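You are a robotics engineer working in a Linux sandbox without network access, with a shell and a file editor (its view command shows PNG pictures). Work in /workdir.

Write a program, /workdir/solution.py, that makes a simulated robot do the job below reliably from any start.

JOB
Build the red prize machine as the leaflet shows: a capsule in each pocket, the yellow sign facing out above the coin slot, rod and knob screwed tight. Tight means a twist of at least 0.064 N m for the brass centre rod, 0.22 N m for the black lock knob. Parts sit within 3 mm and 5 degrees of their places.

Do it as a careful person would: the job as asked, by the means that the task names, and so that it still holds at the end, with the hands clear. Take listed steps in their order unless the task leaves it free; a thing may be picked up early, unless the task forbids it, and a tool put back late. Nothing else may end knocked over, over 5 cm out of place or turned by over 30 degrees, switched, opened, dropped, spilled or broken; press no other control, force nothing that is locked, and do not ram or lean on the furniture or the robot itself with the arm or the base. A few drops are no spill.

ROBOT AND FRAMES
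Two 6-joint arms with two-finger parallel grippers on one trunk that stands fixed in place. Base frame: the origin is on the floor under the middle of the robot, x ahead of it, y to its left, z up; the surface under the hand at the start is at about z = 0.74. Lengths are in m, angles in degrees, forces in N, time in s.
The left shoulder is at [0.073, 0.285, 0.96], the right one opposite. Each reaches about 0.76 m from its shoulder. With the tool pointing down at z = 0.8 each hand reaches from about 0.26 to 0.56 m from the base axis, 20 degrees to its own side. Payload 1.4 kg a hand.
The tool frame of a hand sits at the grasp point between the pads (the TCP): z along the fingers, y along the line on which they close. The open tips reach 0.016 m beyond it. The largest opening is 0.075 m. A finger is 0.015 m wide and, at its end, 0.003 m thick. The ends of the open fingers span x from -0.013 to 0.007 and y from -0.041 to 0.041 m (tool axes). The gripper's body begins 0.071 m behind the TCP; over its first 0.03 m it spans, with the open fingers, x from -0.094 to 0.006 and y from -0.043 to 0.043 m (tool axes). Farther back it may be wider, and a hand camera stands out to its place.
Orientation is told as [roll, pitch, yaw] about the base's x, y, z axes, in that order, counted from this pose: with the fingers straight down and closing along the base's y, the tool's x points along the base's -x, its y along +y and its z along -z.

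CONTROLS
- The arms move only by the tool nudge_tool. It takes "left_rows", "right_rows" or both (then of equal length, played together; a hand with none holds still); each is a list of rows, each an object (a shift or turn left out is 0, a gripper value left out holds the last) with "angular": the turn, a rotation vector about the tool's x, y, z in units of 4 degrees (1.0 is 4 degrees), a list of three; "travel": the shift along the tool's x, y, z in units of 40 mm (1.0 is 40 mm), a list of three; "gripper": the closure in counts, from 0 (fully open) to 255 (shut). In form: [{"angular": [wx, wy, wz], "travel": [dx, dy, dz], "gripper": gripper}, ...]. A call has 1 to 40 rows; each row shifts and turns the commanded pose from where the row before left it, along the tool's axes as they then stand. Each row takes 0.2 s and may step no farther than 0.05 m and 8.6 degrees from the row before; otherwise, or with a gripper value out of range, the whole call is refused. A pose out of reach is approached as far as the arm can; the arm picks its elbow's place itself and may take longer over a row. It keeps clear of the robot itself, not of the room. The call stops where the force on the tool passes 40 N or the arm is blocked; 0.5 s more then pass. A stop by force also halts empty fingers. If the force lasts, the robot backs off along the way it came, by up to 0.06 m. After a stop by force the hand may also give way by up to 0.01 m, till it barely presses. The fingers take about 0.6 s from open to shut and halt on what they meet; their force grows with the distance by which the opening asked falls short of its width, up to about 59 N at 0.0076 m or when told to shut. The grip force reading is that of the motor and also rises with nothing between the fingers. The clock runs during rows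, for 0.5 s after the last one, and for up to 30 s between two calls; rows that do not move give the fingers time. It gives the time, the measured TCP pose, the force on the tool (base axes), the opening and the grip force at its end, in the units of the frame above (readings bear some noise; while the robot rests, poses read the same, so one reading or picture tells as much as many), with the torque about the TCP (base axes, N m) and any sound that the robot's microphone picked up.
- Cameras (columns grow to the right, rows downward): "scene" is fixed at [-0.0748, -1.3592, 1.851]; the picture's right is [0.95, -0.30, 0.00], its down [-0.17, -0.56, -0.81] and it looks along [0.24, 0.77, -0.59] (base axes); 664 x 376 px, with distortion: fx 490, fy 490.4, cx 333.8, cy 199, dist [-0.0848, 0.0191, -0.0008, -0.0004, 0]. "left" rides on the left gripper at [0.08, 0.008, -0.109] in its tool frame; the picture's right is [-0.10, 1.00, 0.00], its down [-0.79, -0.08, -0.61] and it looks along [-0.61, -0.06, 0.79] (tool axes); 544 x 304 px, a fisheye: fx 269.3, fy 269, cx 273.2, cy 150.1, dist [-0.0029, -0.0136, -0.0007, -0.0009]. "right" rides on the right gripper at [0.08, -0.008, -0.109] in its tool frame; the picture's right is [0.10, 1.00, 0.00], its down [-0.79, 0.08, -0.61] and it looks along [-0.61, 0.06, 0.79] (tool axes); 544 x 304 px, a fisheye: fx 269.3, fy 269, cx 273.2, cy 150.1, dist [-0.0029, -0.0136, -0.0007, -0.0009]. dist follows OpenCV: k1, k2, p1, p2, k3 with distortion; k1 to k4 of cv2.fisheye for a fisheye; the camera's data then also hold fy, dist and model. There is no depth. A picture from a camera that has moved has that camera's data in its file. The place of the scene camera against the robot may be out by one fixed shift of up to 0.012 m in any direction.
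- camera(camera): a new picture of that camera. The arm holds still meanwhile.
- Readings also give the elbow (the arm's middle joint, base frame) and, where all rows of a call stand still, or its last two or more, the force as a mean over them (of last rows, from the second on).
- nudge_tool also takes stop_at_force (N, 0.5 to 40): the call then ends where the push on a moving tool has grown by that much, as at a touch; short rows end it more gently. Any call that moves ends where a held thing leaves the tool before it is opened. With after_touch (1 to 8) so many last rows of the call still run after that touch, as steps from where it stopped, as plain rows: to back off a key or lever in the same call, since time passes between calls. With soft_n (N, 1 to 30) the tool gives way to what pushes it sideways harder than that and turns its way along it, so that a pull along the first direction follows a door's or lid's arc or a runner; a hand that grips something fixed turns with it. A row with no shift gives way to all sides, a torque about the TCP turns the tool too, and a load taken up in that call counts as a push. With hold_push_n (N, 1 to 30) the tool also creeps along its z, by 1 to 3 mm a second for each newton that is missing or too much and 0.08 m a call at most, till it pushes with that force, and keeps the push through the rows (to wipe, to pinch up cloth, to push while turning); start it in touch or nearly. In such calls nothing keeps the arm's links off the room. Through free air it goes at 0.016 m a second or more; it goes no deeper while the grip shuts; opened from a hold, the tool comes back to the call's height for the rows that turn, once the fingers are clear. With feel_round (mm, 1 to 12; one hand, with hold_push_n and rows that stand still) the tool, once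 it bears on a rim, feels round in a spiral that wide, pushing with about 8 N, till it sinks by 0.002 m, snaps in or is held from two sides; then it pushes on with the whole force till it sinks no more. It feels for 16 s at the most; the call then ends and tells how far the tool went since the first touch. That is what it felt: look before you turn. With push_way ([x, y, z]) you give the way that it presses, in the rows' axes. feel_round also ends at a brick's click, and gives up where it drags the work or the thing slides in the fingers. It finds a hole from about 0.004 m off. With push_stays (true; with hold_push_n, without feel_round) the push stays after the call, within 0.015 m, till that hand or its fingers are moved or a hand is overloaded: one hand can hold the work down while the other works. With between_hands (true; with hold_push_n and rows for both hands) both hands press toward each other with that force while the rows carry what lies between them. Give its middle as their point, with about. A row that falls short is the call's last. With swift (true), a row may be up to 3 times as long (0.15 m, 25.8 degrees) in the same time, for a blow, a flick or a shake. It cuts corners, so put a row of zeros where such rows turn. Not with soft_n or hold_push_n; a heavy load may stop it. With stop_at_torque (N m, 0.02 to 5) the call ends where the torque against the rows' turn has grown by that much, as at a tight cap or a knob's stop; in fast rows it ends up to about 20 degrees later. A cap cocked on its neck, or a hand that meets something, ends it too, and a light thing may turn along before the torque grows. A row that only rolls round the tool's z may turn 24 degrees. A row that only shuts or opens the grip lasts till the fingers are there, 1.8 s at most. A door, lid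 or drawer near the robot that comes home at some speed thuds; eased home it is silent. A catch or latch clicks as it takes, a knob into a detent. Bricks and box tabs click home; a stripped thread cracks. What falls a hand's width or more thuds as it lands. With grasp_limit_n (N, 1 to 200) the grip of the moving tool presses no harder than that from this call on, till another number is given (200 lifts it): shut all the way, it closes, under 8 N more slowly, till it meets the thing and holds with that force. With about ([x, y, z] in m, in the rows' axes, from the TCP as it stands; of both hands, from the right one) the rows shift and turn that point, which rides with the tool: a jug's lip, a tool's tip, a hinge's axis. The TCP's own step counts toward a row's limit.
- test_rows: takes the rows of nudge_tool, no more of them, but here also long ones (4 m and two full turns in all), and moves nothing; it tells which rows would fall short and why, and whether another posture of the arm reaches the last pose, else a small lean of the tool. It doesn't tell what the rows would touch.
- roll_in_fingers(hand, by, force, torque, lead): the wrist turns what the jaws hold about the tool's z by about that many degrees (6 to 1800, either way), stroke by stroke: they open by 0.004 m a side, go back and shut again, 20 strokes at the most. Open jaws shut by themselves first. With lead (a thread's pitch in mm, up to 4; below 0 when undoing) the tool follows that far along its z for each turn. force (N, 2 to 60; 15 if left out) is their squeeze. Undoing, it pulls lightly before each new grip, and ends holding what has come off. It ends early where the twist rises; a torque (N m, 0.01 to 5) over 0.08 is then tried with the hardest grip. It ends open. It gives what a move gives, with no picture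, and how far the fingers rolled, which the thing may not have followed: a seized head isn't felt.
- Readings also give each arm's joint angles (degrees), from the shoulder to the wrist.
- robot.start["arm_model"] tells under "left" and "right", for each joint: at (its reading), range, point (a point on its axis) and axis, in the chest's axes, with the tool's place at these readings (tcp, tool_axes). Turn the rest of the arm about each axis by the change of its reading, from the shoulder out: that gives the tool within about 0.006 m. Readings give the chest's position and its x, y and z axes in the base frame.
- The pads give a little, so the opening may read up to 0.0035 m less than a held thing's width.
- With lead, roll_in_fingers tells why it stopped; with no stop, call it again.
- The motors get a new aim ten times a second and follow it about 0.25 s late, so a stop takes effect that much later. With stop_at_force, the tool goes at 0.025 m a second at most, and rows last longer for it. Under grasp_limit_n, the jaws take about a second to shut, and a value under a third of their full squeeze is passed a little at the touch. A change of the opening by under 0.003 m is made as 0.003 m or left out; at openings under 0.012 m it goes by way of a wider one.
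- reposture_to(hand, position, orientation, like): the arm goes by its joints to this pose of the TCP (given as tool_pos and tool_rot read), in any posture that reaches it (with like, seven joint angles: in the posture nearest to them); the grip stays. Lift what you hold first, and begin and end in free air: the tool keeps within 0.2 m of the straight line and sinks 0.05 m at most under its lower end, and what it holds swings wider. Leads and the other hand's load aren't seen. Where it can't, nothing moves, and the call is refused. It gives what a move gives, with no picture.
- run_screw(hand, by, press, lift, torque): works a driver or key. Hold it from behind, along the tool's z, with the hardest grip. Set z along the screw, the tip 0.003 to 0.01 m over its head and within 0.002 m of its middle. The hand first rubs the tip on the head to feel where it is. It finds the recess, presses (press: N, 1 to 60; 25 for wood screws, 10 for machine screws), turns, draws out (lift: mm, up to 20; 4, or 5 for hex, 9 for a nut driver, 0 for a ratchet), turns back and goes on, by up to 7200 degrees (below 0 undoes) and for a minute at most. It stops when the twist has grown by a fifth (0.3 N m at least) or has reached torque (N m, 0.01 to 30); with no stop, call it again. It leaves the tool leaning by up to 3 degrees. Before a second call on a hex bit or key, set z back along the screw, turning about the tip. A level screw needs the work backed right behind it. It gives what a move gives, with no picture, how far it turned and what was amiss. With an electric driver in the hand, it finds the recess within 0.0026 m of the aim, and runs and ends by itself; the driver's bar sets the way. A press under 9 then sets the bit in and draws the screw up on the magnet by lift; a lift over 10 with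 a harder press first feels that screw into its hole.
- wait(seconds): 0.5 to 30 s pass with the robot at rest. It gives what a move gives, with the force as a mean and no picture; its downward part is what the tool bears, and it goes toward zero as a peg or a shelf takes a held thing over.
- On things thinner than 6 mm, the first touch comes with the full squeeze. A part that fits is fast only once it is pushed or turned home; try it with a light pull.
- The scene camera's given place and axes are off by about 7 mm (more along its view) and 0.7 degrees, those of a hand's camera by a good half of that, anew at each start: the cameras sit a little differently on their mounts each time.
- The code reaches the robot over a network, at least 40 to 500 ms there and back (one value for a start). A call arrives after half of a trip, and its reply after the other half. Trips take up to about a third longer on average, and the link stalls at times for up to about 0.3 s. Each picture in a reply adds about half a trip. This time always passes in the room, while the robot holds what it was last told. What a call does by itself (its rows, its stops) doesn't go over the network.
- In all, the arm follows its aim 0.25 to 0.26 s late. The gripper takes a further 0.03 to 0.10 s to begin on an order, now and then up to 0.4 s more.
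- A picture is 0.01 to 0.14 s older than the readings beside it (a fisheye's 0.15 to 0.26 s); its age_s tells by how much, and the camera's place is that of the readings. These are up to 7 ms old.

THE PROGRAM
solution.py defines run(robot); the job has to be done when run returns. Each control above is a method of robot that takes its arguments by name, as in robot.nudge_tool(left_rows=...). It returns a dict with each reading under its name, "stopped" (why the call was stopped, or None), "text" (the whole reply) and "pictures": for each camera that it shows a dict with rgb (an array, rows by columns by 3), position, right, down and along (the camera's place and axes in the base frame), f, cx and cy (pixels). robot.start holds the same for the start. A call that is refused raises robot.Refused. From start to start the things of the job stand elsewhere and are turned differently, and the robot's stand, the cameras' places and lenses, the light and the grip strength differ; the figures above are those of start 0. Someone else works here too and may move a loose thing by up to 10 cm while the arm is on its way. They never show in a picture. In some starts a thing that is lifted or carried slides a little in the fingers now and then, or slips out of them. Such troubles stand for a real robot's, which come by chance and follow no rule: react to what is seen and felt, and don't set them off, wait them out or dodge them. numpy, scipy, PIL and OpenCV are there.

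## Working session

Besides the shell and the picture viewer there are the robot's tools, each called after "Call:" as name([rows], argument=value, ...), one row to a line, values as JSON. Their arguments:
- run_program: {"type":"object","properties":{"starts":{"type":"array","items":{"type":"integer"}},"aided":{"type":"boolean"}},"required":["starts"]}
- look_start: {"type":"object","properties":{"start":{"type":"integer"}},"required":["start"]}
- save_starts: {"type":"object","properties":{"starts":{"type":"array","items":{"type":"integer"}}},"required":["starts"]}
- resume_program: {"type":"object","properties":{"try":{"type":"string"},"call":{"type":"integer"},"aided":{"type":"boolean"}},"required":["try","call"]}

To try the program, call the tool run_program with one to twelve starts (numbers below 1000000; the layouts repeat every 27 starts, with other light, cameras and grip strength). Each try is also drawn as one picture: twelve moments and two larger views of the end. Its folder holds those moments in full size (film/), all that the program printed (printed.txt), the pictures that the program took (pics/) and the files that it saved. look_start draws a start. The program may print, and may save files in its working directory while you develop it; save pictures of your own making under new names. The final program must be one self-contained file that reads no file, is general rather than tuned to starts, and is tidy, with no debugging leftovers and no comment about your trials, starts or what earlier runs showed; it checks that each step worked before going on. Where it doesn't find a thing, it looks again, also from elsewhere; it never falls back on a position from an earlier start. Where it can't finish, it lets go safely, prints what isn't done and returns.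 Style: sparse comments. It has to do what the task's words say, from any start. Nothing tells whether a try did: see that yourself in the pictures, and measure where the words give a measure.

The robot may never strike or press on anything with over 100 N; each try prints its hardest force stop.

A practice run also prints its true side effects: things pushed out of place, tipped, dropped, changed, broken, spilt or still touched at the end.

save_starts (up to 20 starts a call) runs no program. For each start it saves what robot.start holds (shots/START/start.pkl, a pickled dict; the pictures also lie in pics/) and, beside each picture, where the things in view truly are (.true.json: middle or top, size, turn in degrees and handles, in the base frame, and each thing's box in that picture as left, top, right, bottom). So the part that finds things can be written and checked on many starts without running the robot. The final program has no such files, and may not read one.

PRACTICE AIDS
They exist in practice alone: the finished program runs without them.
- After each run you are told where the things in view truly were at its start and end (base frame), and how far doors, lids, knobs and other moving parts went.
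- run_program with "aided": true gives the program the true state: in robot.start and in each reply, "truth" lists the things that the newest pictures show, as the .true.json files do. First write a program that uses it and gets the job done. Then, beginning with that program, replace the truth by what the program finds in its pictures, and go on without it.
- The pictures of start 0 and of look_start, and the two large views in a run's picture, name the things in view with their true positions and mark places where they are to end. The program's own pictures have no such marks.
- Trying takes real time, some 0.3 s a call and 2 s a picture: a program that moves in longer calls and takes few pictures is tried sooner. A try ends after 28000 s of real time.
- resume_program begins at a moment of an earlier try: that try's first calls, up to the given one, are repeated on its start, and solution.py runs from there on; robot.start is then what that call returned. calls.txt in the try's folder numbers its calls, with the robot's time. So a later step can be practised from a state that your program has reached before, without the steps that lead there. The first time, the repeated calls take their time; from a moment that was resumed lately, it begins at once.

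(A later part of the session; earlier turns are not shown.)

```bash
cd /workdir && cat src/a_head.py src/b_kin.py src/c_vis.py
```

```text
"""Builds the prize machine: wheel, capsules, rod, posts, panes, lid, knob.

Each arm is calibrated from pictures of the base. Parts are found and followed by fitting
their edges in the hand cameras' pictures, on the table, in the fingers and on the machine.
"""
import itertools
import math
import os

os.environ.setdefault("OPENBLAS_NUM_THREADS", "1")

import cv2
import numpy as np
from scipy.sparse.csgraph import dijkstra
from scipy.spatial.transform import Rotation

DEG = math.pi / 180
TABLE = 0.74
UP = np.array([0.0, 0.0, 1.0])
HANDS = ("left", "right")


class Trouble(Exception):
    """A step did not work."""


# ---------------------------------------------------------------- poses

def frame(rot=None, pos=(0, 0, 0)):
    T = np.eye(4)
    if rot is not None:
        T[:3, :3] = rot
    T[:3, 3] = pos
    return T


def inverse(T):
    return frame(T[:3, :3].T, -T[:3, :3].T @ T[:3, 3])


def apply(T, points):
    return np.asarray(points) @ T[:3, :3].T + T[:3, 3]


def rotation(vector):
    return cv2.Rodrigues(np.array(vector, float))[0]


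def rotvec(rot):
    return Rotation.from_matrix(rot).as_rotvec()


def shift(x=0.0, y=0.0, z=0.0):
    return frame(pos=(x, y, z))


def yawed(angle, pos=(0, 0, 0)):
    return frame(rotation(UP * angle), pos)


def pitched(angle):
    return frame(rotation([0, angle, 0]))


def nudged(T, twist, centre=None):
    """T shifted by twist[:3] and turned by twist[3:] about centre, in base axes."""
    centre = T[:3, 3] if centre is None else centre
    rot = rotation(twist[3:])
    return frame(rot, centre + twist[:3] - rot @ centre) @ T


def twist_between(A, B, centre=None):
    centre = A[:3, 3] if centre is None else centre
    D = B @ inverse(A)
    return np.r_[apply(D, centre) - centre, rotvec(D[:3, :3])]


def heading(T):
    return math.atan2(T[1, 0] - T[0, 1], T[0, 0] + T[1, 1])


def lean(T):
    return math.acos(min(1.0, max(-1.0, T[2, 2])))


def wrap(angle, period=2 * math.pi):
    return (angle + period / 2) % period - period / 2


def unit(v):
    return v / (np.linalg.norm(v, axis=-1, keepdims=True) + 1e-12)


def skew(v):
    return np.array([[0, -v[2], v[1]], [v[2], 0, -v[0]], [-v[1], v[0], 0]])


def spread(*sigmas):
    """One-sigma twists (columns) from shifts in mm and turns in degrees."""
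    return np.diag(np.array(sigmas, float) * np.repeat([0.001, DEG], 3))


DOWN = frame(np.diag([-1.0, 1.0, -1.0]))


# ---------------------------------------------------------------- kinematics

UPPER_ARM, FOREARM, FOREARM_RISE, WRIST = 0.264, 0.245, 0.06, 0.074
SHOULDER = np.array([0.02, 0.96])
TCP_FROM_WRIST = np.array([0.044, 0.0, 0.1663])
JOINT_RANGE = np.radians([[-148, 173], [-88, 118], [2, 175], [-88, 88], [2, 178], [-118, 118]])
STIFFNESS = np.array([80.0, 80.0, 80.0, 10.0, 10.0, 10.0])
STICKING = np.radians([0.2, 0.5, -0.6, 0.35, 0.3, 0.3])
CAL_MEAN = np.r_[np.zeros(6), np.radians([0.4, 0.5, 0.2]), np.zeros(11)]
CAL_SIGMA = np.r_[np.radians([1.0, 0.8, 1.2, 3, 3, 4, 0.5, 0.4, 0.3]), [0.003] * 3, [0.3 * DEG] * 3,
                  0.01, 0.007, 0.004, [0.4 * DEG] * 2]


def about(axis, angles):
    i, j = (axis + 1) % 3, (axis + 2) % 3
    rot = np.zeros(np.shape(angles) + (3, 3))
    rot[..., axis, axis] = 1
    rot[..., i, i] = rot[..., j, j] = np.cos(angles)
    rot[..., j, i] = np.sin(angles)
    rot[..., i, j] = -np.sin(angles)
    return rot


class Arm:
    """One arm. Joint angles are counted as on the right arm; cal holds how the readings err:
    six joint offsets, three sags, the camera's shift and turn, the arm's shift and lean."""

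    def __init__(self, name):
        self.name = name
        self.side = 1 if name == "left" else -1
        self.foot = np.array([0.06, 0.3 * self.side, 0.0])
        self.range = JOINT_RANGE.copy()
        if self.side > 0:
            self.range[0] = -self.range[0, ::-1]
        self.cal = CAL_MEAN.copy()
        self.mounts = []
        self.joints = self.aim = self.mount = self.held = self.grasp = None
        self.opening = 0.075
        self.force, self.lag = np.zeros(3), np.zeros(6)

    def chain(self, q):
        """The tool's pose, and the places of shoulder, elbow and both wrist joints."""
        swing = about(2, q[..., 0])
        out, pitch = swing[..., 0], q[..., 1] + q[..., 2]
        shoulder = self.foot + out * SHOULDER[0] + UP * SHOULDER[1]
        elbow = shoulder + (swing @ about(1, q[..., 1]))[..., 2] * UPPER_ARM
        bend = elbow + swing @ about(1, pitch - math.pi / 2) @ [FOREARM, 0, FOREARM_RISE]
        rot = swing @ about(1, pitch + q[..., 3] - math.pi)
        wrist = bend - rot[..., 2] * WRIST
        T = np.zeros(q.shape[:-1] + (4, 4))
        T[..., :3, :3] = rot @ about(0, math.pi / 2 - q[..., 4]) @ about(2, -q[..., 5]) @ DOWN[:3, :3]
        T[..., :3, 3] = wrist + T[..., :3, :3] @ TCP_FROM_WRIST
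        T[..., 3, 3] = 1
        return T, np.stack([shoulder, elbow, bend, wrist], -2)

    def forward(self, q):
        return self.chain(q)[0]

    def backward(self, T):
        """Joint angles for poses; NaN where the arm is too short."""
        wrist = T[..., :3, 3] - T[..., :3, :3] @ TCP_FROM_WRIST - self.foot
        swing = np.arctan2(wrist[..., 1], wrist[..., 0])
        rot = about(2, -swing) @ T[..., :3, :3] @ DOWN[:3, :3]
        sway = np.arcsin(np.clip(rot[..., 1, 2], -1, 1))
        pitch = np.arctan2(rot[..., 0, 2], rot[..., 2, 2])
        roll = np.arctan2(-rot[..., 1, 0], rot[..., 1, 1])
        r = np.hypot(wrist[..., 0], wrist[..., 1]) + WRIST * np.sin(pitch) - SHOULDER[0]
        z = wrist[..., 2] + WRIST * np.cos(pitch) - SHOULDER[1]
        fore, span = math.hypot(FOREARM, FOREARM_RISE), np.hypot(r, z)
        with np.errstate(invalid="ignore"):
            fold = np.arccos((span ** 2 - UPPER_ARM ** 2 - fore ** 2) / (2 * UPPER_ARM * fore))
        lift = np.arctan2(r, z) - np.arctan2(fore * np.sin(fold), UPPER_ARM + fore * np.cos(fold))
        elbow = fold + math.atan2(FOREARM_RISE, FOREARM)
        bend = wrap(pitch + math.pi - lift - elbow)
        return np.stack([swing, lift, elbow, bend, math.pi / 2 + sway, roll], -1)

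    def error(self, q, cal=None):
        cal = self.cal if cal is None else cal
        pitch = q[..., 1] + q[..., 2] + q[..., 3] - math.pi
        error = np.zeros(q.shape) + cal[:6]
        error[..., 1] += cal[6] * np.sin(q[..., 1])
        error[..., 3] -= cal[7] * np.sin(pitch)
        error[..., 4] += cal[8] * np.cos(q[..., 4])
        return error

    def stand(self, cal=None):
        cal = self.cal if cal is None else cal
        return nudged(np.eye(4), np.r_[cal[15:], 0], self.foot + UP * SHOULDER[1])

    def tool(self, q=None, cal=None):
        """Where the tool truly is at these readings."""
        q = self.joints if q is None else q
        return self.stand(cal) @ self.forward(q + self.error(q, cal))

    def solve(self, T):
        """The readings at which the tool truly is at T."""
        q = self.backward(inverse(self.stand()) @ T)
        return q - self.error(q - self.cal[:6])

    def margin(self, q):
        """Degrees to the nearest joint stop or to the stretched elbow; negative out of reach."""
        low = np.maximum(self.range[:, 0], [-9, -9, 24 * DEG, -9, -9, -9])
        return np.nan_to_num(np.minimum(q - low, self.range[:, 1] - q).min(-1) / DEG, nan=-90.0)

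    def lens(self, cal=None):
        """The camera's pose in the tool frame."""
        cal = self.cal if cal is None else cal
        return self.mount @ frame(rotation(cal[12:15]), cal[9:12])

    def note_mount(self, mount):
        self.mounts.append(twist_between(self.mount, mount) if self.mounts else np.zeros(6))
        step = self.mounts[-1] / len(self.mounts)
        self.mount = mount if self.mount is None else nudged(self.mount, step)

    def jacobian(self, q, centre):
        """The tool's twist about centre for a radian of each joint (columns)."""
        T = self.tool(q + 1e-5 * np.eye(7, 6))
        rates = (T[:6] @ inverse(T[6]) - np.eye(4)) / 1e-5
        return np.vstack([(rates @ np.r_[centre, 1])[:, :3].T, rates[:, 2, 1], rates[:, 0, 2], rates[:, 1, 0]])

    def play(self, q, centre):
        """One-sigma twists about centre by which the hand may lie off its calibrated pose."""
        turns = self.jacobian(q, centre) * np.radians([0.1, 0.08, 0.1, 0.25, 0.25, 0.3])
        return np.hstack([turns, spread(0.4, 0.4, 0.4, 0.05, 0.05, 0.05)])

    def strain(self, q, centre, force, torque=(0, 0, 0)):
        """How far beyond q the joints must aim for the tool to exert this at centre."""
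        return self.jacobian(q, centre).T @ np.r_[force, torque] / STIFFNESS

    def exerted(self, centre):
        """The force and torque that the tool exerts at centre, from how the joints trail their aim."""
        return np.linalg.solve(self.jacobian(self.joints, centre).T, STIFFNESS * (self.aim - self.lag - self.joints))


# ---------------------------------------------------------------- shapes

def line(a, b, step=0.004):
    """Edge samples: rows of a point and the edge's direction."""
    a, b = np.array(a, float), np.array(b, float)
    n = max(2, round(np.linalg.norm(b - a) / step))
    along = (np.arange(n)[:, None] + 1) / (n + 1)
    return np.hstack([a + (b - a) * along, np.tile(unit(b - a), (n, 1))])


def outline(corners, step=0.004):
    return np.vstack([line(a, b, step) for a, b in zip(corners, corners[1:] + corners[:1])])


def rectangle(hx, hy, z, step=0.004, x=0.0, y=0.0):
    return outline([(x - hx, y - hy, z), (x + hx, y - hy, z), (x + hx, y + hy, z), (x - hx, y + hy, z)], step)


def uprights(hx, hy, z0, z1, step=0.004):
    return np.vstack([line((x, y, z0), (x, y, z1), step) for x in (-hx, hx) for y in (-hy, hy)])


def circle(radius, z, step=0.003, x=0.0, y=0.0):
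    a = np.linspace(0, 2 * math.pi, max(8, round(2 * math.pi * radius / step)), endpoint=False)
    return np.c_[x + radius * np.cos(a), y + radius * np.sin(a), z + 0 * a, -np.sin(a), np.cos(a), 0 * a]


class Box:
    def __init__(self, hx, hy, z0, z1, x=0.0, y=0.0, clear=False):
        self.centre = np.array([x, y, (z0 + z1) / 2])
        self.half = np.array([hx, hy, (z1 - z0) / 2])
        self.clear = clear

    def distance(self, points):
        d = np.abs(points - self.centre) - self.half
        return np.linalg.norm(np.maximum(d, 0), axis=-1) + np.minimum(d.max(-1), 0)

    def hides(self, eye, points, grow):
        d = points - eye
        d[np.abs(d) < 1e-9] = 1e-9
        a, b = (self.centre - self.half - grow - eye) / d, (self.centre + self.half + grow - eye) / d
        near, far = np.minimum(a, b).max(1), np.maximum(a, b).min(1)
        return (near < far) & (near < 1) & (far > 0)

    def contour(self, eye):
        return np.zeros((0, 6))

    def skin(self):
        steps = [np.linspace(-1, 1, 2 + int(h / 0.008)) for h in self.half]
        grid = np.array(list(itertools.product(*steps)))
        return self.centre + self.half * grid[(np.abs(grid) > 0.999).sum(1) > 1]


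class Cylinder:
    def __init__(self, radius, z0, z1, sides=True, clear=False):
        self.radius, self.z0, self.z1, self.sides, self.clear = radius, z0, z1, sides, clear

    def distance(self, points):
        d = np.stack([np.hypot(points[..., 0], points[..., 1]) - self.radius,
                      np.maximum(self.z0 - points[..., 2], points[..., 2] - self.z1)], -1)
        return np.linalg.norm(np.maximum(d, 0), axis=-1) + np.minimum(d.max(-1), 0)

    def hides(self, eye, points, grow):
        d = points - eye
        d[np.abs(d) < 1e-9] = 1e-9
        a, b = (d[:, :2] ** 2).sum(1), d[:, :2] @ eye[:2]
        disc = b * b - a * (eye[:2] @ eye[:2] - (self.radius + grow) ** 2)
        root = np.sqrt(np.maximum(disc, 0))
        low, high = (self.z0 - grow - eye[2]) / d[:, 2], (self.z1 + grow - eye[2]) / d[:, 2]
        near = np.maximum((-b - root) / a, np.minimum(low, high))
        far = np.minimum((-b + root) / a, np.maximum(low, high))
        return (disc > 0) & (near < far) & (near < 1) & (far > 0)

    def contour(self, eye):
        """The two lines along which the cylinder's side shows against what lies behind it."""
        away = math.hypot(eye[0], eye[1])
        if not self.sides:
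            return np.zeros((0, 6))
        half = math.acos(min(1.0, self.radius / (away + 1e-9)))
        ends = [self.radius * np.array([math.cos(a), math.sin(a)])
                for a in math.atan2(eye[1], eye[0]) + np.array([-half, half])]
        return np.vstack([line((*e, self.z0), (*e, self.z1), 0.003) for e in ends])

    def skin(self):
        levels = np.linspace(self.z0, self.z1, 2 + int((self.z1 - self.z0) / 0.02))
        return np.vstack([circle(self.radius, z, 0.014)[:, :3] for z in levels])


class Shape:
    """Edges that show in pictures, and solids that hide them and must not be hit."""

    def __init__(self, edges, solids):
        self.edges, self.solids = np.vstack(edges), solids
        self.skin = np.vstack([solid.skin() for solid in solids])
        self.middle = (self.skin.min(0) + self.skin.max(0)) / 2
        self.size = np.linalg.norm(self.skin - self.middle, axis=1).max()


class Body:
    def __init__(self, name, shape, pose=None):
        self.name, self.shape, self.pose = name, shape, pose
        self.seat = None

    @property
    def pos(self):
        return self.pose[:3, 3]

    @property
    def middle(self):
        return apply(self.pose, self.shape.middle)

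    def distance(self, points):
        local = apply(inverse(self.pose), points)
        return np.min([solid.distance(local) for solid in self.shape.solids], axis=0)

    def hides(self, eye, points, grow):
        back = inverse(self.pose)
        eye, points = apply(back, eye), apply(back, points)
        hidden = np.zeros(len(points), bool)
        for solid in self.shape.solids:
            if not solid.clear:
                hidden |= solid.hides(eye, points, grow)
        return hidden


# ---------------------------------------------------------------- pictures

class View:
    """A picture with its camera. Hand pictures also know the arm and what it hides."""

    def __init__(self, picture):
        self.rgb = picture["rgb"]
        self.image = cv2.GaussianBlur(self.rgb.astype(np.float32), (0, 0), 0.6)
        u, _, v = np.linalg.svd(np.array([picture["right"], picture["down"], picture["along"]]).T)
        self.pose = frame(u @ v, picture["position"])
        self.focal = np.array([picture["f"], picture["fy"]])
        self.centre = np.array([picture["cx"], picture["cy"]])
        self.dist = np.array(picture["dist"])
        self.fisheye = picture["model"] == "fisheye"
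        rows, cols = np.indices(self.rgb.shape[:2])
        rim = 1.06 * self.focal[0] if self.fisheye else np.inf
        self.blind = (np.hypot(cols - self.centre[0], rows - self.centre[1]) > rim).astype(np.uint8)
        self.arm = self.joints = None

    @property
    def eye(self):
        return self.pose[:3, 3]

    def pixels(self, local):
        r = np.hypot(local[..., 0], local[..., 1]) + 1e-12
        k = self.dist
        if self.fisheye:
            t = np.minimum(np.arctan2(r, local[..., 2]), 1.5)
            bent = t * (1 + t * t * (k[0] + t * t * (k[1] + t * t * (k[2] + t * t * k[3]))))
        else:
            t = np.minimum(r / np.maximum(local[..., 2], 1e-6), 1.5)
            bent = t * (1 + t * t * (k[0] + t * t * k[1]))
        return local[..., :2] * (bent / r)[..., None] * self.focal + self.centre

    def project(self, points):
        return self.pixels((points - self.eye) @ self.pose[:3, :3])

    def blot(self, pieces, balls, grow):
        """Marks as hidden what lies behind convex pieces and balls."""
        mask = np.zeros_like(self.blind)
        for piece in pieces:
            local = (piece - self.eye) @ self.pose[:3, :3]
            if local[:, 2].min() > 0.005:
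                cv2.fillConvexPoly(mask, cv2.convexHull(self.pixels(local).round().astype(np.int32)), 1)
        for ball in balls:
            local = (ball[:3] - self.eye) @ self.pose[:3, :3]
            if local[2] > 0.005:
                radius = 1.1 * self.focal[0] * ball[3] / np.linalg.norm(local)
                cv2.circle(mask, self.pixels(local).round().astype(int).tolist(), int(radius), 1, -1)
        self.blind |= cv2.dilate(mask, cv2.getStructuringElement(cv2.MORPH_ELLIPSE, (2 * grow + 1,) * 2))

    def shows(self, uv):
        rows, cols = self.blind.shape
        u, v = np.round(uv[..., 0]).astype(int), np.round(uv[..., 1]).astype(int)
        inside = (u > 2) & (u < cols - 3) & (v > 2) & (v < rows - 3)
        return inside & (self.blind[v.clip(0, rows - 1), u.clip(0, cols - 1)] == 0)

    def sees(self, points, bodies=(), own=None):
        seen = self.shows(self.project(points))
        rays = points - self.eye
        depth = np.linalg.norm(rays, axis=1)
        for body in bodies:
            offset = body.middle - self.eye
            if (offset @ offset - (rays @ offset / depth) ** 2).min() < (body.shape.size + 0.03) ** 2:
                seen &= ~body.hides(self.eye, points, -0.0003)
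        if own is not None:
            seen &= ~own.hides(self.eye, points, -0.0003)
        return seen

    def colours(self, uv, image=None):
        grid = uv.reshape(-1, uv.shape[-2], 2).astype(np.float32)
        out = cv2.remap(self.image if image is None else image, grid, None, cv2.INTER_CUBIC,
                        borderMode=cv2.BORDER_REPLICATE)
        return out.reshape(uv.shape[:-1] + out.shape[2:])


class Trace:
    """A body's visible edge samples in a view, each with the picture's contrast across it."""
    STEP = 0.5

    def __init__(self, view, body, others):
        self.view, self.body = view, body
        eye = apply(inverse(body.pose), view.eye)
        samples = np.vstack([body.shape.edges] + [s.contour(eye) for s in body.shape.solids])
        points, tangents = apply(body.pose, samples[:, :3]), samples[:, 3:] @ body.pose[:3, :3].T
        uv = view.project(points)
        run = view.project(points + 1e-4 * tangents) - uv
        scale = 1e-4 * view.focal[0] / np.linalg.norm(points - view.eye, axis=1)
        keep = view.sees(points, [b for b in others if b is not body], body)
        keep &= np.linalg.norm(run, axis=1) > 0.15 * scale
        self.local, self.points, self.uv, self.run = samples[keep, :3], points[keep], uv[keep], unit(run[keep])
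        self.normal = self.run[:, ::-1] * [1, -1]
        self.count = int(keep.sum())
        self.slope = np.stack([((view.project(self.points + 1e-5 * axis) - self.uv) * self.normal).sum(1)
                               for axis in np.eye(3)], 1) / 1e-5

    def motion(self, centre):
        """Pixels across each edge for a twist of the body about centre."""
        return np.hstack([self.slope, np.cross(self.points - centre, self.slope)])

    def scan(self, reach):
        offsets = np.arange(-reach - 1, reach + 1) * self.STEP
        offsets = np.r_[offsets, offsets[-1] + self.STEP]
        middle = self.uv[:, None] + offsets[None, :, None] * self.normal[:, None]
        before, on, after = (self.view.colours(middle + a * self.run[:, None]) for a in (-1, 0, 1))
        mean = (before + on + after) / 3
        across = np.linalg.norm(mean[:, 2:] - mean[:, :-2], axis=-1)
        lengthwise = np.linalg.norm(after - before, axis=-1)[:, 1:-1] / 2
        contrast = np.maximum(across - lengthwise, 0) / (1.5 + 0.015 * mean[:, 1:-1].mean(-1))
        a, b, c = across[:, :-2], across[:, 1:-1], across[:, 2:]
        self.peaks = np.zeros(across.shape, np.float32)
        self.peaks[:, 1:-1] = (b >= a) & (b > c)
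        self.peaks *= contrast ** 2 / (contrast ** 2 + 4) * self.view.shows(middle[:, 1:-1])
        self.places = np.tile(offsets[1:-1], (self.count, 1))
        self.places[:, 1:-1] += np.clip(0.5 * (a - c) / np.minimum(a - 2 * b + c, -1e-6), -1, 1) * self.STEP


def sift(peaks, motion, rng, draws=600):
    """Cross-entropy search for the unit-normal step that lays most samples on edges."""
    count, dof = motion.shape
    reach = peaks.shape[1] // 2
    rows = np.arange(count)[:, None] * peaks.shape[1]
    mean, root = np.zeros(dof), np.eye(dof)
    motion = (motion / Trace.STEP).astype(np.float32)
    for _ in range(14):
        blur = max(1.2, 0.3 * float(np.sqrt(((motion @ root) ** 2).sum(1).mean())))
        kernel = np.exp(-0.5 * (np.arange(-int(3 * blur), int(3 * blur) + 1) / blur) ** 2)
        field = 1 - np.exp(-1.5 * cv2.filter2D(peaks, -1, kernel[None], borderType=cv2.BORDER_CONSTANT))
        field[:, [0, -1]] = 0
        steps = mean + rng.standard_normal((draws, dof)) @ root.T
        index = (motion @ steps.T.astype(np.float32) + reach + 0.5).clip(0, 2 * reach).astype(np.int32)
        score = field.ravel()[rows + index].sum(0) - 0.4 * (steps ** 2).sum(1)
        best = steps[np.argsort(-score)[:draws // 12]]
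        mean = best.mean(0)
        root = np.linalg.cholesky(0.8 * np.cov(best.T).reshape(dof, dof) + 0.2 * root @ root.T)
        if blur == 1.2 and np.sqrt(((motion @ root) ** 2).sum(1).mean()) < 1.5:
            break
    return mean


def pull(peaks, places, moved, width):
    """For each sample: how far its edge is, and how surely it has one."""
    gap = places - moved[:, None]
    weight = peaks * np.exp(-0.5 * (gap / width) ** 2)
    total = weight.sum(1)
    return (weight * gap).sum(1) / (total + 1e-9), total / (total + 0.15)


class Fit:
    """Moves cameras and bodies, each within its one-sigma twists, till the edges match.

    free maps a view or a body to its twists about its eye or middle. Bodies that are
    seen but not free stand still and so hold the cameras."""
    NOISE = 0.9

    def __init__(self, views, bodies, free, others=(), seed=0):
        self.views, self.bodies = views, bodies
        self.others = list(dict.fromkeys(list(bodies) + list(others)))
        self.items = {}
        dof = 0
        for item, twists in free.items():
            twists = twists[:, np.abs(twists).sum(0) > 0]
            if twists.shape[1] > 6:
                twists = np.linalg.cholesky(twists @ twists.T)
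            centre = (item.eye if isinstance(item, View) else item.middle).copy()
            self.items[item] = (slice(dof, dof + twists.shape[1]), twists, centre, item.pose.copy())
            dof += twists.shape[1]
        self.state = np.zeros(dof)
        self.cov = np.eye(dof)
        self.traces = []
        rng = np.random.default_rng(seed)
        for search in (True, False):
            self.round(rng if search else None)

    def round(self, rng):
        self.traces = [t for t in (Trace(v, b, self.others) for v in self.views for b in self.bodies) if t.count > 2]
        if not self.traces:
            return
        motion = np.vstack([self.motion(trace) for trace in self.traces])
        reach = 8 if rng is None else int(np.clip(3 * np.linalg.norm(motion, axis=1).max() + 2, 4, 45) / Trace.STEP)
        for trace in self.traces:
            trace.scan(reach)
        peaks, places = (np.vstack([getattr(t, name) for t in self.traces]) for name in ("peaks", "places"))
        step = np.zeros(len(self.state))
        if rng is not None and len(step):
            some = slice(None, None, 1 + len(peaks) // 500)
            step = sift(peaks[some], motion[some], rng)
        for width in (1.2, 0.9, 0.7, 0.6, 0.5, 0.5):
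            gap, sure = pull(peaks, places, motion @ step, width)
            weighted = motion.T * sure / self.NOISE ** 2
            self.cov = np.linalg.inv(weighted @ motion + np.eye(len(step)))
            step = step + self.cov @ (weighted @ gap - self.state - step)
        self.state += step
        for item, (span, twists, centre, start) in self.items.items():
            item.pose = nudged(start, twists @ self.state[span], centre)
        ends = np.cumsum([t.count for t in self.traces])[:-1]
        for trace, s, g in zip(self.traces, np.split(sure, ends), np.split(gap, ends)):
            trace.sure, trace.gap = s, g

    def motion(self, trace):
        rows = np.zeros((trace.count, len(self.state)))
        for item, sign in ((trace.body, 1), (trace.view, -1)):
            if item in self.items:
                span, twists, centre, _ = self.items[item]
                rows[:, span] = sign * trace.motion(centre + (twists @ self.state[span])[:3]) @ twists
        return rows

    def support(self, body, view=None):
        """The share of the body's visible samples that lie on an edge, and how many these are."""
        sure = [t.sure for t in self.traces if t.body is body and view in (None, t.view)]
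        sure = np.concatenate(sure) if sure else np.zeros(1)
        return float(sure.mean() / 0.85), float(sure.sum() / 0.85)

    def undo(self):
        for item, (_, _, _, start) in self.items.items():
            item.pose = start
```

```bash
cd /workdir && cat src/d_parts.py src/e_room.py src/f_rig.py
```

```text
# ---------------------------------------------------------------- the kit (origins at the foot, z up)

DECK, DRIVE_TOP, CORNER, POCKET = 0.092, 0.102, 0.057, 0.03
QUARTERS = np.arange(4) * math.pi / 2
CORNERS = [(x, y) for x in (-CORNER, CORNER) for y in (-CORNER, CORNER)]


def grooved(z):
    side = [(-7, -7), (-2.2, -7), (-2.2, -3.7), (2.2, -3.7), (2.2, -7)]
    return outline([tuple(apply(yawed(a), (x / 1000, y / 1000, z))) for a in QUARTERS for x, y in side], 0.002)


def block(hx, hy, height):
    return Shape([rectangle(hx, hy, height), rectangle(hx, hy, 0, 0.008)], [Box(hx, hy, 0, height)])


BASE = Shape([rectangle(0.07, 0.07, DECK), rectangle(0.07, 0.07, 0.002, 0.006), uprights(0.07, 0.07, 0, DECK, 0.006),
              rectangle(0.0112, 0.0112, DRIVE_TOP, 0.003), circle(0.004, DRIVE_TOP)]
             + [rectangle(0.0077, 0.0077, DECK, 0.003, x, y) for x, y in CORNERS],
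             [Box(0.07, 0.07, 0, DECK), Box(0.011, 0.011, DECK, DRIVE_TOP),
              Box(0.034, 0.002, 0.002, 0.087, y=-0.072), Box(0.025, 0.011, 0.04, 0.07, y=-0.081)])
WHEEL = Shape([circle(0.0493, 0.014), circle(0.0493, 0, 0.006), circle(0.012, 0.036), circle(0.0065, 0.036, 0.002)]
              + [circle(0.015, 0.014, 0.003, POCKET * math.cos(a), POCKET * math.sin(a)) for a in QUARTERS],
              [Cylinder(0.049, 0, 0.014, sides=False), Cylinder(0.012, 0.014, 0.036)])
CAPSULE = Shape([circle(0.014, 0.001, 0.002), circle(0.014, 0.0075, 0.002)],
                [Cylinder(0.014, 0, 0.0075), Cylinder(0.014, 0.0075, 0.024, clear=True),
                 Cylinder(0.009, 0.024, 0.033, sides=False, clear=True)])
ROD = Shape([circle(0.0058, 0.12, 0.002), circle(0.0037, 0.133, 0.002), circle(0.0058, 0.01, 0.002)],
            [Cylinder(0.004, 0, 0.01), Cylinder(0.0059, 0.01, 0.12), Cylinder(0.004, 0.12, 0.133)])
POST = Shape([grooved(0.124), uprights(0.0069, 0.0069, 0, 0.124), rectangle(0.0069, 0.0069, 0, 0.002)],
             [Box(0.0069, 0.0069, 0, 0.1234)])
PANE_EDGES = [rectangle(0.053, 0.0015, 0.1), rectangle(0.053, 0.0015, 0.094), uprights(0.053, 0.0015, 0, 0.1, 0.008),
              line((-0.053, 0, 0), (0.053, 0, 0))]
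PANE_SOLIDS = [Box(0.053, 0.0015, 0.094, 0.1), Box(0.053, 0.0015, 0, 0.094, clear=True)]
PANE = Shape(PANE_EDGES, PANE_SOLIDS)
SIGN = Shape(PANE_EDGES + [outline([(x, -0.0017, z) for x, z in
                                    ((-0.0425, 0.046), (0.0425, 0.046), (0.0425, 0.087), (-0.0425, 0.087))])],
             PANE_SOLIDS + [Box(0.042, 0.0002, 0.0465, 0.0865, y=-0.0015)])
LID = Shape([rectangle(0.07, 0.07, 0.0098), rectangle(0.07, 0.07, 0), circle(0.0166, 0.0275), circle(0.0064, 0.028, 0.002)],
            [Box(0.07, 0.07, 0, 0.0098), Cylinder(0.0168, 0.0098, 0.0275)])
KNOB = Shape([circle(0.015, 0, 0.002), circle(0.015, 0.0158), circle(0.0132, 0.018, 0.002)],
             [Cylinder(0.015, 0, 0.0158), Cylinder(0.0132, 0.0158, 0.018, sides=False)])
POST_RACK, PANE_RACK, TRAY = block(0.096, 0.03, 0.035), block(0.0663, 0.071, 0.022), block(0.099, 0.0285, 0.011)


# ---------------------------------------------------------------- the robot's bulk

FINGER = np.array([[16, 8, 3], [9, 11, 5], [2, 14, 7], [-6, 20, 9], [-14, 27, 11], [-22, 34, 14], [-31, 42, 17],
                   [-42, 56, 22], [-52, 80, 26], [-58, 94, 29], [-71, 94, 29]]) / 1000
HAND_BALLS = np.array([(x, y, -86, 19) for x in (-80, -56, -32, -8) for y in (-28, 0, 28)]
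                      + [(-44, 0, -120, 38), (-44, 0, -150, 38), (4, 0, -122, 16), (28, 0, -122, 16),
                         (54, 0, -120, 16), (84, 0, -118, 24)]) / 1000
STAND = Body("stand", Shape([np.zeros((0, 6))], [Box(0.15, 0.42, 0.6, 0.92, x=-0.02), Box(0.06, 0.08, 0.9, 1.6, x=-0.04)]),
             np.eye(4))


def finger_pieces(opening):
    """Convex pieces of both fingers and of the slide that bears them, in the tool frame."""
    pieces = []
    for side in (-1, 1):
        rings = [[(x, side * (opening / 2 + y), z) for x in (0.006, -reach) for y in (0, thick)]
                 for z, reach, thick in FINGER]
        pieces += [np.array(a + b) for a, b in zip(rings, rings[1:])]
    for y in np.linspace(-0.066, 0.044, 6):
        pieces.append(np.array(list(itertools.product((0.008, -0.094), (y, y + 0.022), (-0.06, -0.1)))))
    return pieces


def finger_points(opening):
    return np.array([(x, side * (opening / 2 + y), z, 0) for side in (-1, 1) for z, reach, thick in FINGER
                     for x in np.linspace(0.006, -reach, 2 + int(reach / 0.011)) for y in (0, thick)])


def carried(T, balls):
    """Balls given in the tool frame, at each of the tool poses T."""
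    points = balls[:, :3] @ np.swapaxes(T[..., :3, :3], -1, -2) + T[..., None, :3, 3]
    return np.concatenate([points, np.broadcast_to(balls[:, 3:], points.shape[:-1] + (1,))], -1)


def link_balls(arm, q):
    shoulder, elbow, bend, wrist = np.moveaxis(arm.chain(q)[1], -2, 0)
    points = [shoulder + (elbow - shoulder) * t for t in (0.5, 0.75, 1)]
    points += [elbow + (bend - elbow) * t for t in (0.2, 0.4, 0.6, 0.8, 1)] + [wrist]
    points = np.stack(points, -2)
    return np.concatenate([points, np.full(points.shape[:-1] + (1,), 0.048)], -1)


def rough_balls(arm, q, opening):
    """A coarse hull of the whole arm, for keeping the arms apart."""
    fingers = [(x, side * (opening / 2 + y), z, r) for side in (-1, 1) for x, y, z, r in
               ((-0.003, 0.002, 0.005, 0.012), (-0.012, 0.006, -0.02, 0.02), (-0.02, 0.012, -0.05, 0.028),
                (-0.065, 0.012, -0.06, 0.028))]
    return np.concatenate([carried(arm.tool(q), np.vstack([fingers, HAND_BALLS])), link_balls(arm, q)], -2)


# ---------------------------------------------------------------- free space

class Room:
    """What stands on the table, and ways for the arms between it."""

    def __init__(self, arms):
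        self.arms = arms
        self.bodies = []
        self.floor = TABLE
        self.rng = np.random.default_rng(1)

    def other(self, arm):
        return next(a for a in self.arms if a is not arm)

    def standing(self, but=()):
        held = [arm.held for arm in self.arms]
        return [b for b in self.bodies if b not in held and b not in but]

    def gaps(self, balls, bodies, far=0.06):
        """For each row of balls, the least distance to the bodies."""
        flat = balls.reshape(-1, 4)
        gaps = np.full(len(flat), far)
        for body in bodies:
            offset = flat[:, :3] - body.middle
            near = np.flatnonzero(np.einsum("ij,ij->i", offset, offset) < (body.shape.size + gaps + flat[:, 3]) ** 2)
            if len(near):
                gaps[near] = np.minimum(gaps[near], body.distance(flat[near, :3]) - flat[near, 3])
        return gaps.reshape(balls.shape[:-1]).min(-1)

    def clearance(self, arm, q, opening=None, but=(), loaded=True, alone=False):
        """The room left round the arm, with what it holds, at each row of joint readings."""
        q = np.atleast_2d(q)
        opening = arm.opening if opening is None else opening
        hand = [finger_points(opening), HAND_BALLS]
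        if loaded and arm.held:
            skin = apply(arm.grasp, arm.held.shape.skin)
            hand.append(np.c_[skin, np.zeros(len(skin))])
        balls = np.concatenate([carried(arm.tool(q), np.vstack(hand)), link_balls(arm, q)[:, 3:]], 1)
        room = np.minimum(self.gaps(balls, self.standing(but) + [STAND]), (balls[..., 2] - balls[..., 3]).min(1) - self.floor)
        other = self.other(arm)
        if not alone:
            mine, theirs = rough_balls(arm, q, opening), rough_balls(other, other.joints, other.opening)
            if loaded and arm.held:
                mine = np.concatenate([mine, carried(arm.tool(q), hand[2][::4])], 1)
            squares = (mine[..., :3] ** 2).sum(-1)[..., None] + (theirs[:, :3] ** 2).sum(1) - 2 * mine[..., :3] @ theirs[:, :3].T
            apart = np.sqrt(np.maximum(squares, 0)) - mine[..., 3:] - theirs[:, 3]
            room = np.minimum(room, apart.min((1, 2)) - 0.02)
            if other.held:
                room = np.minimum(room, self.gaps(balls, [other.held]))
        return room

    def between(self, arm, a, b, step=0.012):
        return np.linspace(a, b, 2 + int(self.effort(a, b) / step))

    @staticmethod
    def effort(a, b):
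        return np.linalg.norm((b - a) * [0.45, 0.4, 0.35, 0.22, 0.2, 0.1], axis=-1)

    def passable(self, arm, a, b, wanted):
        """Whether the straight way in joint space is free; wanted(q) is the room asked for."""
        way = self.between(arm, a, b)[1:-1]
        for some in (way[2::5], np.delete(way, np.s_[2::5], 0)):
            if len(some) and (self.clearance(arm, some) < wanted(some)).any():
                return False
        return True

    def route(self, arm, goal, room=0.02):
        """Joint readings to pass through on a free way to goal, or None."""
        ends = np.array([arm.joints, goal])
        tight = np.minimum(self.clearance(arm, ends), room) - 0.002

        def wanted(q):
            return np.minimum((tight + 0.25 * self.effort(q[:, None], ends)).min(1), room)

        if self.passable(arm, *ends, wanted):
            return ends
        tools = arm.tool(ends)
        nodes = [arm.solve(shift(z=z) @ T @ shift(z=-back)) for T in tools for z in (0, 0.03, 0.07, 0.12) for back in (0, 0.04)]
        blend = self.rng.uniform(-0.1, 1.1, (120, 1))
        nodes += list(ends[0] + (ends[1] - ends[0]) * blend + [0, -0.15, -0.15, 0, 0, 0]
                      + self.rng.normal(0, 1, (120, 6)) * [0.25, 0.25, 0.25, 0.3, 0.2, 0.3])
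        nodes = np.array(nodes)
        nodes = nodes[arm.margin(nodes) > 3]
        nodes = np.vstack([ends, nodes[self.clearance(arm, nodes) > wanted(nodes)][:70]])
        cost = self.effort(nodes[:, None], nodes[None]) + 0.03
        checked = {(0, 1): False}
        cost[0, 1] = cost[1, 0] = np.inf
        while len(checked) < 250:
            before = dijkstra(cost, indices=0, return_predecessors=True)[1]
            if before[1] < 0:
                return None
            chain = [1]
            while chain[-1]:
                chain.append(before[chain[-1]])
            for a, b in zip(chain, chain[1:]):
                key = (min(a, b), max(a, b))
                if key not in checked:
                    checked[key] = self.passable(arm, nodes[a], nodes[b], wanted)
                if not checked[key]:
                    cost[a, b] = cost[b, a] = np.inf
                    break
            else:
                return nodes[chain[::-1]]
        return None

    def outlooks(self, arm, target, distance, elevation, count=2500):
        """Joint readings from which the camera has target above the fingers, and the camera's poses."""
        draw = self.rng.uniform
        rays = about(2, draw(-math.pi, math.pi, count)) @ about(1, math.pi / 2 + draw(*elevation, count) * DEG)
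        cameras = np.tile(np.eye(4), (count, 1, 1))
        cameras[:, :3, :3] = rays @ about(2, draw(-math.pi, math.pi, count)) @ about(0, -draw(13, 18, count) * DEG)
        cameras[:, :3, 3] = target - rays[..., 2] * draw(*distance, (count, 1))
        q = arm.solve(cameras @ inverse(arm.lens()))
        good = arm.margin(q) > 6
        return q[good], cameras[good]

    def exposed(self, arm, eye, points, but=()):
        """The share of points that neither the things nor the other arm hide from eye."""
        other = self.other(arm)
        balls = rough_balls(other, other.joints, other.opening)
        rays, offsets = points - eye, balls[:, :3] - eye
        along = unit(rays) @ offsets.T
        hidden = (((offsets ** 2).sum(1) - along ** 2 < balls[:, 3] ** 2) & (along > 0)
                  & (along < np.linalg.norm(rays, axis=1)[:, None])).any(1)
        for body in self.standing(but):
            if np.linalg.norm(body.middle - points.mean(0)) < 0.3:
                hidden |= body.hides(eye, points, -0.0005)
        return 1 - hidden.mean()


# ---------------------------------------------------------------- the robot

class Rig:
    """Moves the arms, takes pictures, and learns the arms' errors from every sight of the base."""

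    def __init__(self, robot):
        self.robot = robot
        self.left, self.right = self.arms = [Arm(name) for name in HANDS]
        self.room = Room(self.arms)
        self.base = Body("base", BASE)
        self.belief = np.r_[np.zeros(3), CAL_MEAN, CAL_MEAN]
        self.doubt = np.diag(np.r_[1, 1, 1, CAL_SIGMA, CAL_SIGMA] ** 2)
        self.calibrated = False
        self.text = ""
        self.read(robot.start)
        for arm in self.arms:
            arm.aim = arm.joints
            self.view(arm, robot.start["pictures"][arm.name])

    def read(self, reply):
        self.text = reply.get("text", "")
        for arm in self.arms:
            rot = Rotation.from_euler("xyz", reply[arm.name + "_tool_rot"], degrees=True).as_matrix()
            arm.joints = arm.backward(frame(rot, reply[arm.name + "_tool_pos"]) @ DOWN)
            arm.opening = reply[arm.name + "_gripper_width"]
            arm.force = np.array(reply[arm.name + "_contact_force"])
            if arm.held:
                arm.held.pose = arm.tool() @ arm.grasp

    def play(self, arm, path, opening=None, **options):
        """Aims at each row of joint readings in turn. False if something stopped the arm."""
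        poses = arm.forward(np.vstack([arm.aim, path]))
        rows = []
        for a, b in zip(poses, poses[1:]):
            step = inverse(a) @ b
            travel, turn = step[:3, 3] / 0.04, rotvec(step[:3, :3]) / (4 * DEG)
            parts = 1 + int(max(np.linalg.norm(travel) / 1.2, np.linalg.norm(turn) / 2.1))
            rows += [{"travel": (rotation(-turn * 4 * DEG * i / parts) @ travel / parts).tolist(),
                      "angular": (turn / parts).tolist()} for i in range(parts)]
        if opening is not None:
            rows[0]["gripper"] = int(np.clip(round(255 * (1 - opening / 0.075)), 0, 255))
        for first in range(0, len(rows), 40):
            reply = self.robot.nudge_tool(**{arm.name + "_rows": rows[first:first + 40]}, **options)
            self.read(reply)
            if reply["stopped"] or "out of reach" in self.text:
                arm.aim = arm.joints
                return False
        arm.aim = np.array(path[-1])
        return True

    def follow(self, arm, corners, pace=0.04, rest=1, **options):
        """Goes through joint readings on straight legs, easing in and out."""
        path = []
        for a, b in zip(corners, corners[1:]):
            for count in itertools.count(1):
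                t = np.linspace(0, 1, count + 1)[:, None]
                leg = a + (b - a) * (0.5 * t + 0.5 * t * t * (3 - 2 * t))
                T = arm.forward(leg)
                turn = np.einsum("nij,nij->n", T[1:, :3, :3], T[:-1, :3, :3]).min()
                if np.linalg.norm(np.diff(T[:, :3, 3], axis=0), axis=1).max() < pace and turn > 1 + 2 * math.cos(pace * 3.4):
                    break
            path += list(leg[1:])
        return self.play(arm, path + [path[-1]] * rest, **options)

    def travel(self, arm, goal, opening=None):
        """Takes a free way to the joint readings goal. False if there is none."""
        for _ in range(3):
            corners = self.room.route(arm, goal)
            if corners is None:
                return False
            corners = np.vstack([arm.aim, corners[1:] + arm.lag])
            if self.follow(arm, corners, 0.03 if arm.held else 0.04, opening=opening):
                return True
        return False

    def slide(self, arm, start, end, step=0.01, shake=0.0, **options):
        """Moves the tool straight from one pose to another; shaking frees the joints from sticking."""
        twist = twist_between(start, end)
        count = 1 + int(max(np.linalg.norm(twist[:3]), 0.15 * np.linalg.norm(twist[3:])) / step)
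        path = arm.solve(np.array([nudged(start, twist * (i + 1) / count) for i in range(count)]))
        if arm.margin(path).min() < 0:
            raise Trouble(f"the {arm.name} arm does not reach")
        wobble = shake * (-1.0) ** (np.arange(count) // 2)
        return self.play(arm, np.vstack([path + np.outer(wobble, STICKING), path[-1]]) + arm.lag, **options)

    def settle(self, arm, pose, point=None, within=0.0007):
        """Brings the tool to pose with fading wobbles, which leave each joint in the middle of its play."""
        goal = arm.solve(pose)
        if arm.margin(goal) < 0:
            raise Trouble(f"the {arm.name} arm does not reach")
        wobble = np.linspace(1.8, 0, 18) * (-1) ** np.arange(18)
        for _ in range(4):
            self.play(arm, goal + arm.lag + np.outer(np.r_[0, wobble], STICKING))
            miss = twist_between(arm.tool(), pose, point)
            if np.linalg.norm(miss * [1, 1, 0.5, 0.05, 0.05, 0.06]) < within:
                return
            arm.lag = np.clip(arm.lag + 0.7 * (goal - arm.joints), -2 * DEG, 2 * DEG)

    def fingers(self, arm, opening, force=None):
        self.play(arm, [arm.aim] * 2, opening, **({} if force is None else {"grasp_limit_n": force}))

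    def view(self, arm, picture=None):
        view = View(picture or self.robot.camera(camera=arm.name)["pictures"][arm.name])
        if len(arm.mounts) < 12:
            arm.note_mount(inverse(arm.forward(arm.joints)) @ view.pose)
        view.arm, view.joints = arm, arm.backward(view.pose @ inverse(arm.mount))
        view.pose = arm.tool(view.joints) @ arm.lens()
        other = self.room.other(arm)
        view.blot([apply(arm.tool(view.joints), p) for p in finger_pieces(arm.opening)], [], 3 if self.calibrated else 9)
        balls = np.vstack([carried(other.tool(), HAND_BALLS), link_balls(other, other.joints)])
        view.blot([apply(other.tool(), p) for p in finger_pieces(other.opening)], balls, 2 if self.calibrated else 20)
        return view

    def sighting(self, trace):
        """The base's pose before a camera, with the weight that it deserves."""
        view = trace.view
        motion = trace.motion(self.base.middle)
        cov = np.linalg.inv((motion.T * trace.sure) @ motion / Fit.NOISE ** 2 + np.diag([100.0] * 3 + [1.0] * 3))
        play = view.arm.play(view.joints, self.base.middle)
        return view.arm, view.joints, inverse(view.pose) @ self.base.pose, np.linalg.cholesky(np.linalg.inv(cov + play @ play.T)).T

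    def learn(self, sightings, keep=True):
        """Updates the base's place and both arms' errors."""
        def misfit(x, arm, joints, seen, weight):
            base, cal = yawed(x[2], (x[0], x[1], TABLE)), x[spans[arm]]
            return weight @ twist_between(base, arm.tool(joints, cal) @ arm.lens(cal) @ seen, apply(base, BASE.middle))

        spans = {self.left: np.arange(3, 23), self.right: np.arange(23, 43)}
        self.belief[:3] = *self.base.pos[:2], heading(self.base.pose)
        x = np.r_[self.belief[:3], self.left.cal, self.right.cal]
        for _ in range(2 if self.calibrated else 4):
            information = np.linalg.inv(self.doubt)
            slope = information @ (x - self.belief)
            for sighting in sightings:
                error = misfit(x, *sighting)
                rates = np.zeros((6, len(x)))
                for i in np.r_[0:3, spans[sighting[0]]]:
                    rates[:, i] = (misfit(x + 1e-6 * (np.arange(len(x)) == i), *sighting) - error) / 1e-6
                trust = 1 / (1 + error @ error / (12 if self.calibrated else 100))
                information += trust * rates.T @ rates
                slope += trust * rates.T @ error
            x = x - np.linalg.solve(information, slope)
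        for arm, span in spans.items():
            arm.cal = x[span]
        self.put_base(yawed(x[2], (x[0], x[1], TABLE)))
        if keep:
            self.belief, self.doubt = x, np.linalg.inv(information)

    def put_base(self, pose):
        self.base.pose = pose
        for body in self.room.bodies:
            if body.seat is not None:
                body.pose = pose @ body.seat

    def loosen_base(self, by=0.003):
        self.doubt[:3, :3] += np.diag([by, by, by / 0.1]) ** 2

    def park(self, arm):
        for y in (0.45, 0.36):
            if self.travel(arm, arm.backward(shift(0.27, y * arm.side, 1.03) @ pitched(-15 * DEG) @ DOWN)):
                return

    def look(self, arm, points, distance=(0.17, 0.24), elevation=(50, 85), liking=None, but=(), share=0.9):
        """Brings the camera to where it sees points, and takes a picture. None if it cannot."""
        q, cameras = self.room.outlooks(arm, points.mean(0), distance, elevation)
        merit = -self.room.effort(q, arm.joints) + (liking(q, cameras) if liking else 0)
        tries = 0
        for some in np.array_split(np.argsort(-merit), 1 + len(q) // 20):
            for i in some[self.room.clearance(arm, q[some]) > 0.018] if len(some) else ():
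                if tries < 5 and self.room.exposed(arm, cameras[i, :3, 3], points, but) >= share:
                    tries += 1
                    if self.travel(arm, q[i]):
                        return self.view(arm)
        return None

    def calibrate(self):
        sightings = []
        for arm in self.arms:
            self.park(self.room.other(arm))
            used = []

            def unlike(q, cameras):
                if len(used) < 2:
                    return -3 * np.linalg.norm(cameras[:, :3, 3] - self.base.middle, axis=1)
                return np.linalg.norm((q[:, None] - used) * [1, 1, 1, 1, 1.3, 0.5], axis=-1).min(1)

            for _ in range(18):
                deck = apply(self.base.pose, [(x, y, DECK + 0.001) for x, y in CORNERS])
                view = self.look(arm, deck, (0.2, 0.42), (35, 85), unlike, share=0.5)
                if view is None:
                    continue
                if len(used) < 4:
                    Fit([view], [self.base], {view: spread(8, 8, 8, 3, 3, 3)})
                fit = Fit([view], [self.base], {view: spread(4, 4, 4, 1.2, 1.2, 1.2)})
                share, count = fit.support(self.base)
                if share > 0.7 and count > 80:
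                    used.append(view.joints)
                    sightings.append(self.sighting(fit.traces[0]))
                    self.learn(sightings, keep=False)
                if len(used) == 9:
                    break
            if len(used) < 5:
                raise Trouble(f"the {arm.name} hand got no good look at the base")
        self.learn(sightings)
        self.calibrated = True

    def track(self, views):
        """Follows the base in these pictures. False if it is not where it was."""
        free = {view: view.arm.play(view.joints, view.eye) for view in views}
        before = self.base.pose
        fit = Fit(views, [self.base], {**free, self.base: spread(2, 2, 0, 0, 0, 1)}, self.room.bodies)
        good = [t for t in fit.traces if fit.support(self.base, t.view)[0] > 0.6 and t.sure.sum() > 50]
        if good:
            sightings = [self.sighting(trace) for trace in good]
            if np.abs(twist_between(before, self.base.pose) * [1, 1, 0, 0, 0, 0.1]).max() > 0.0015:
                self.loosen_base()
            else:
                self.base.pose = before
            self.learn(sightings)
        else:
            fit.undo()
        for view in views:
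            view.pose = view.arm.tool(view.joints) @ view.arm.lens()
        return bool(good)
```

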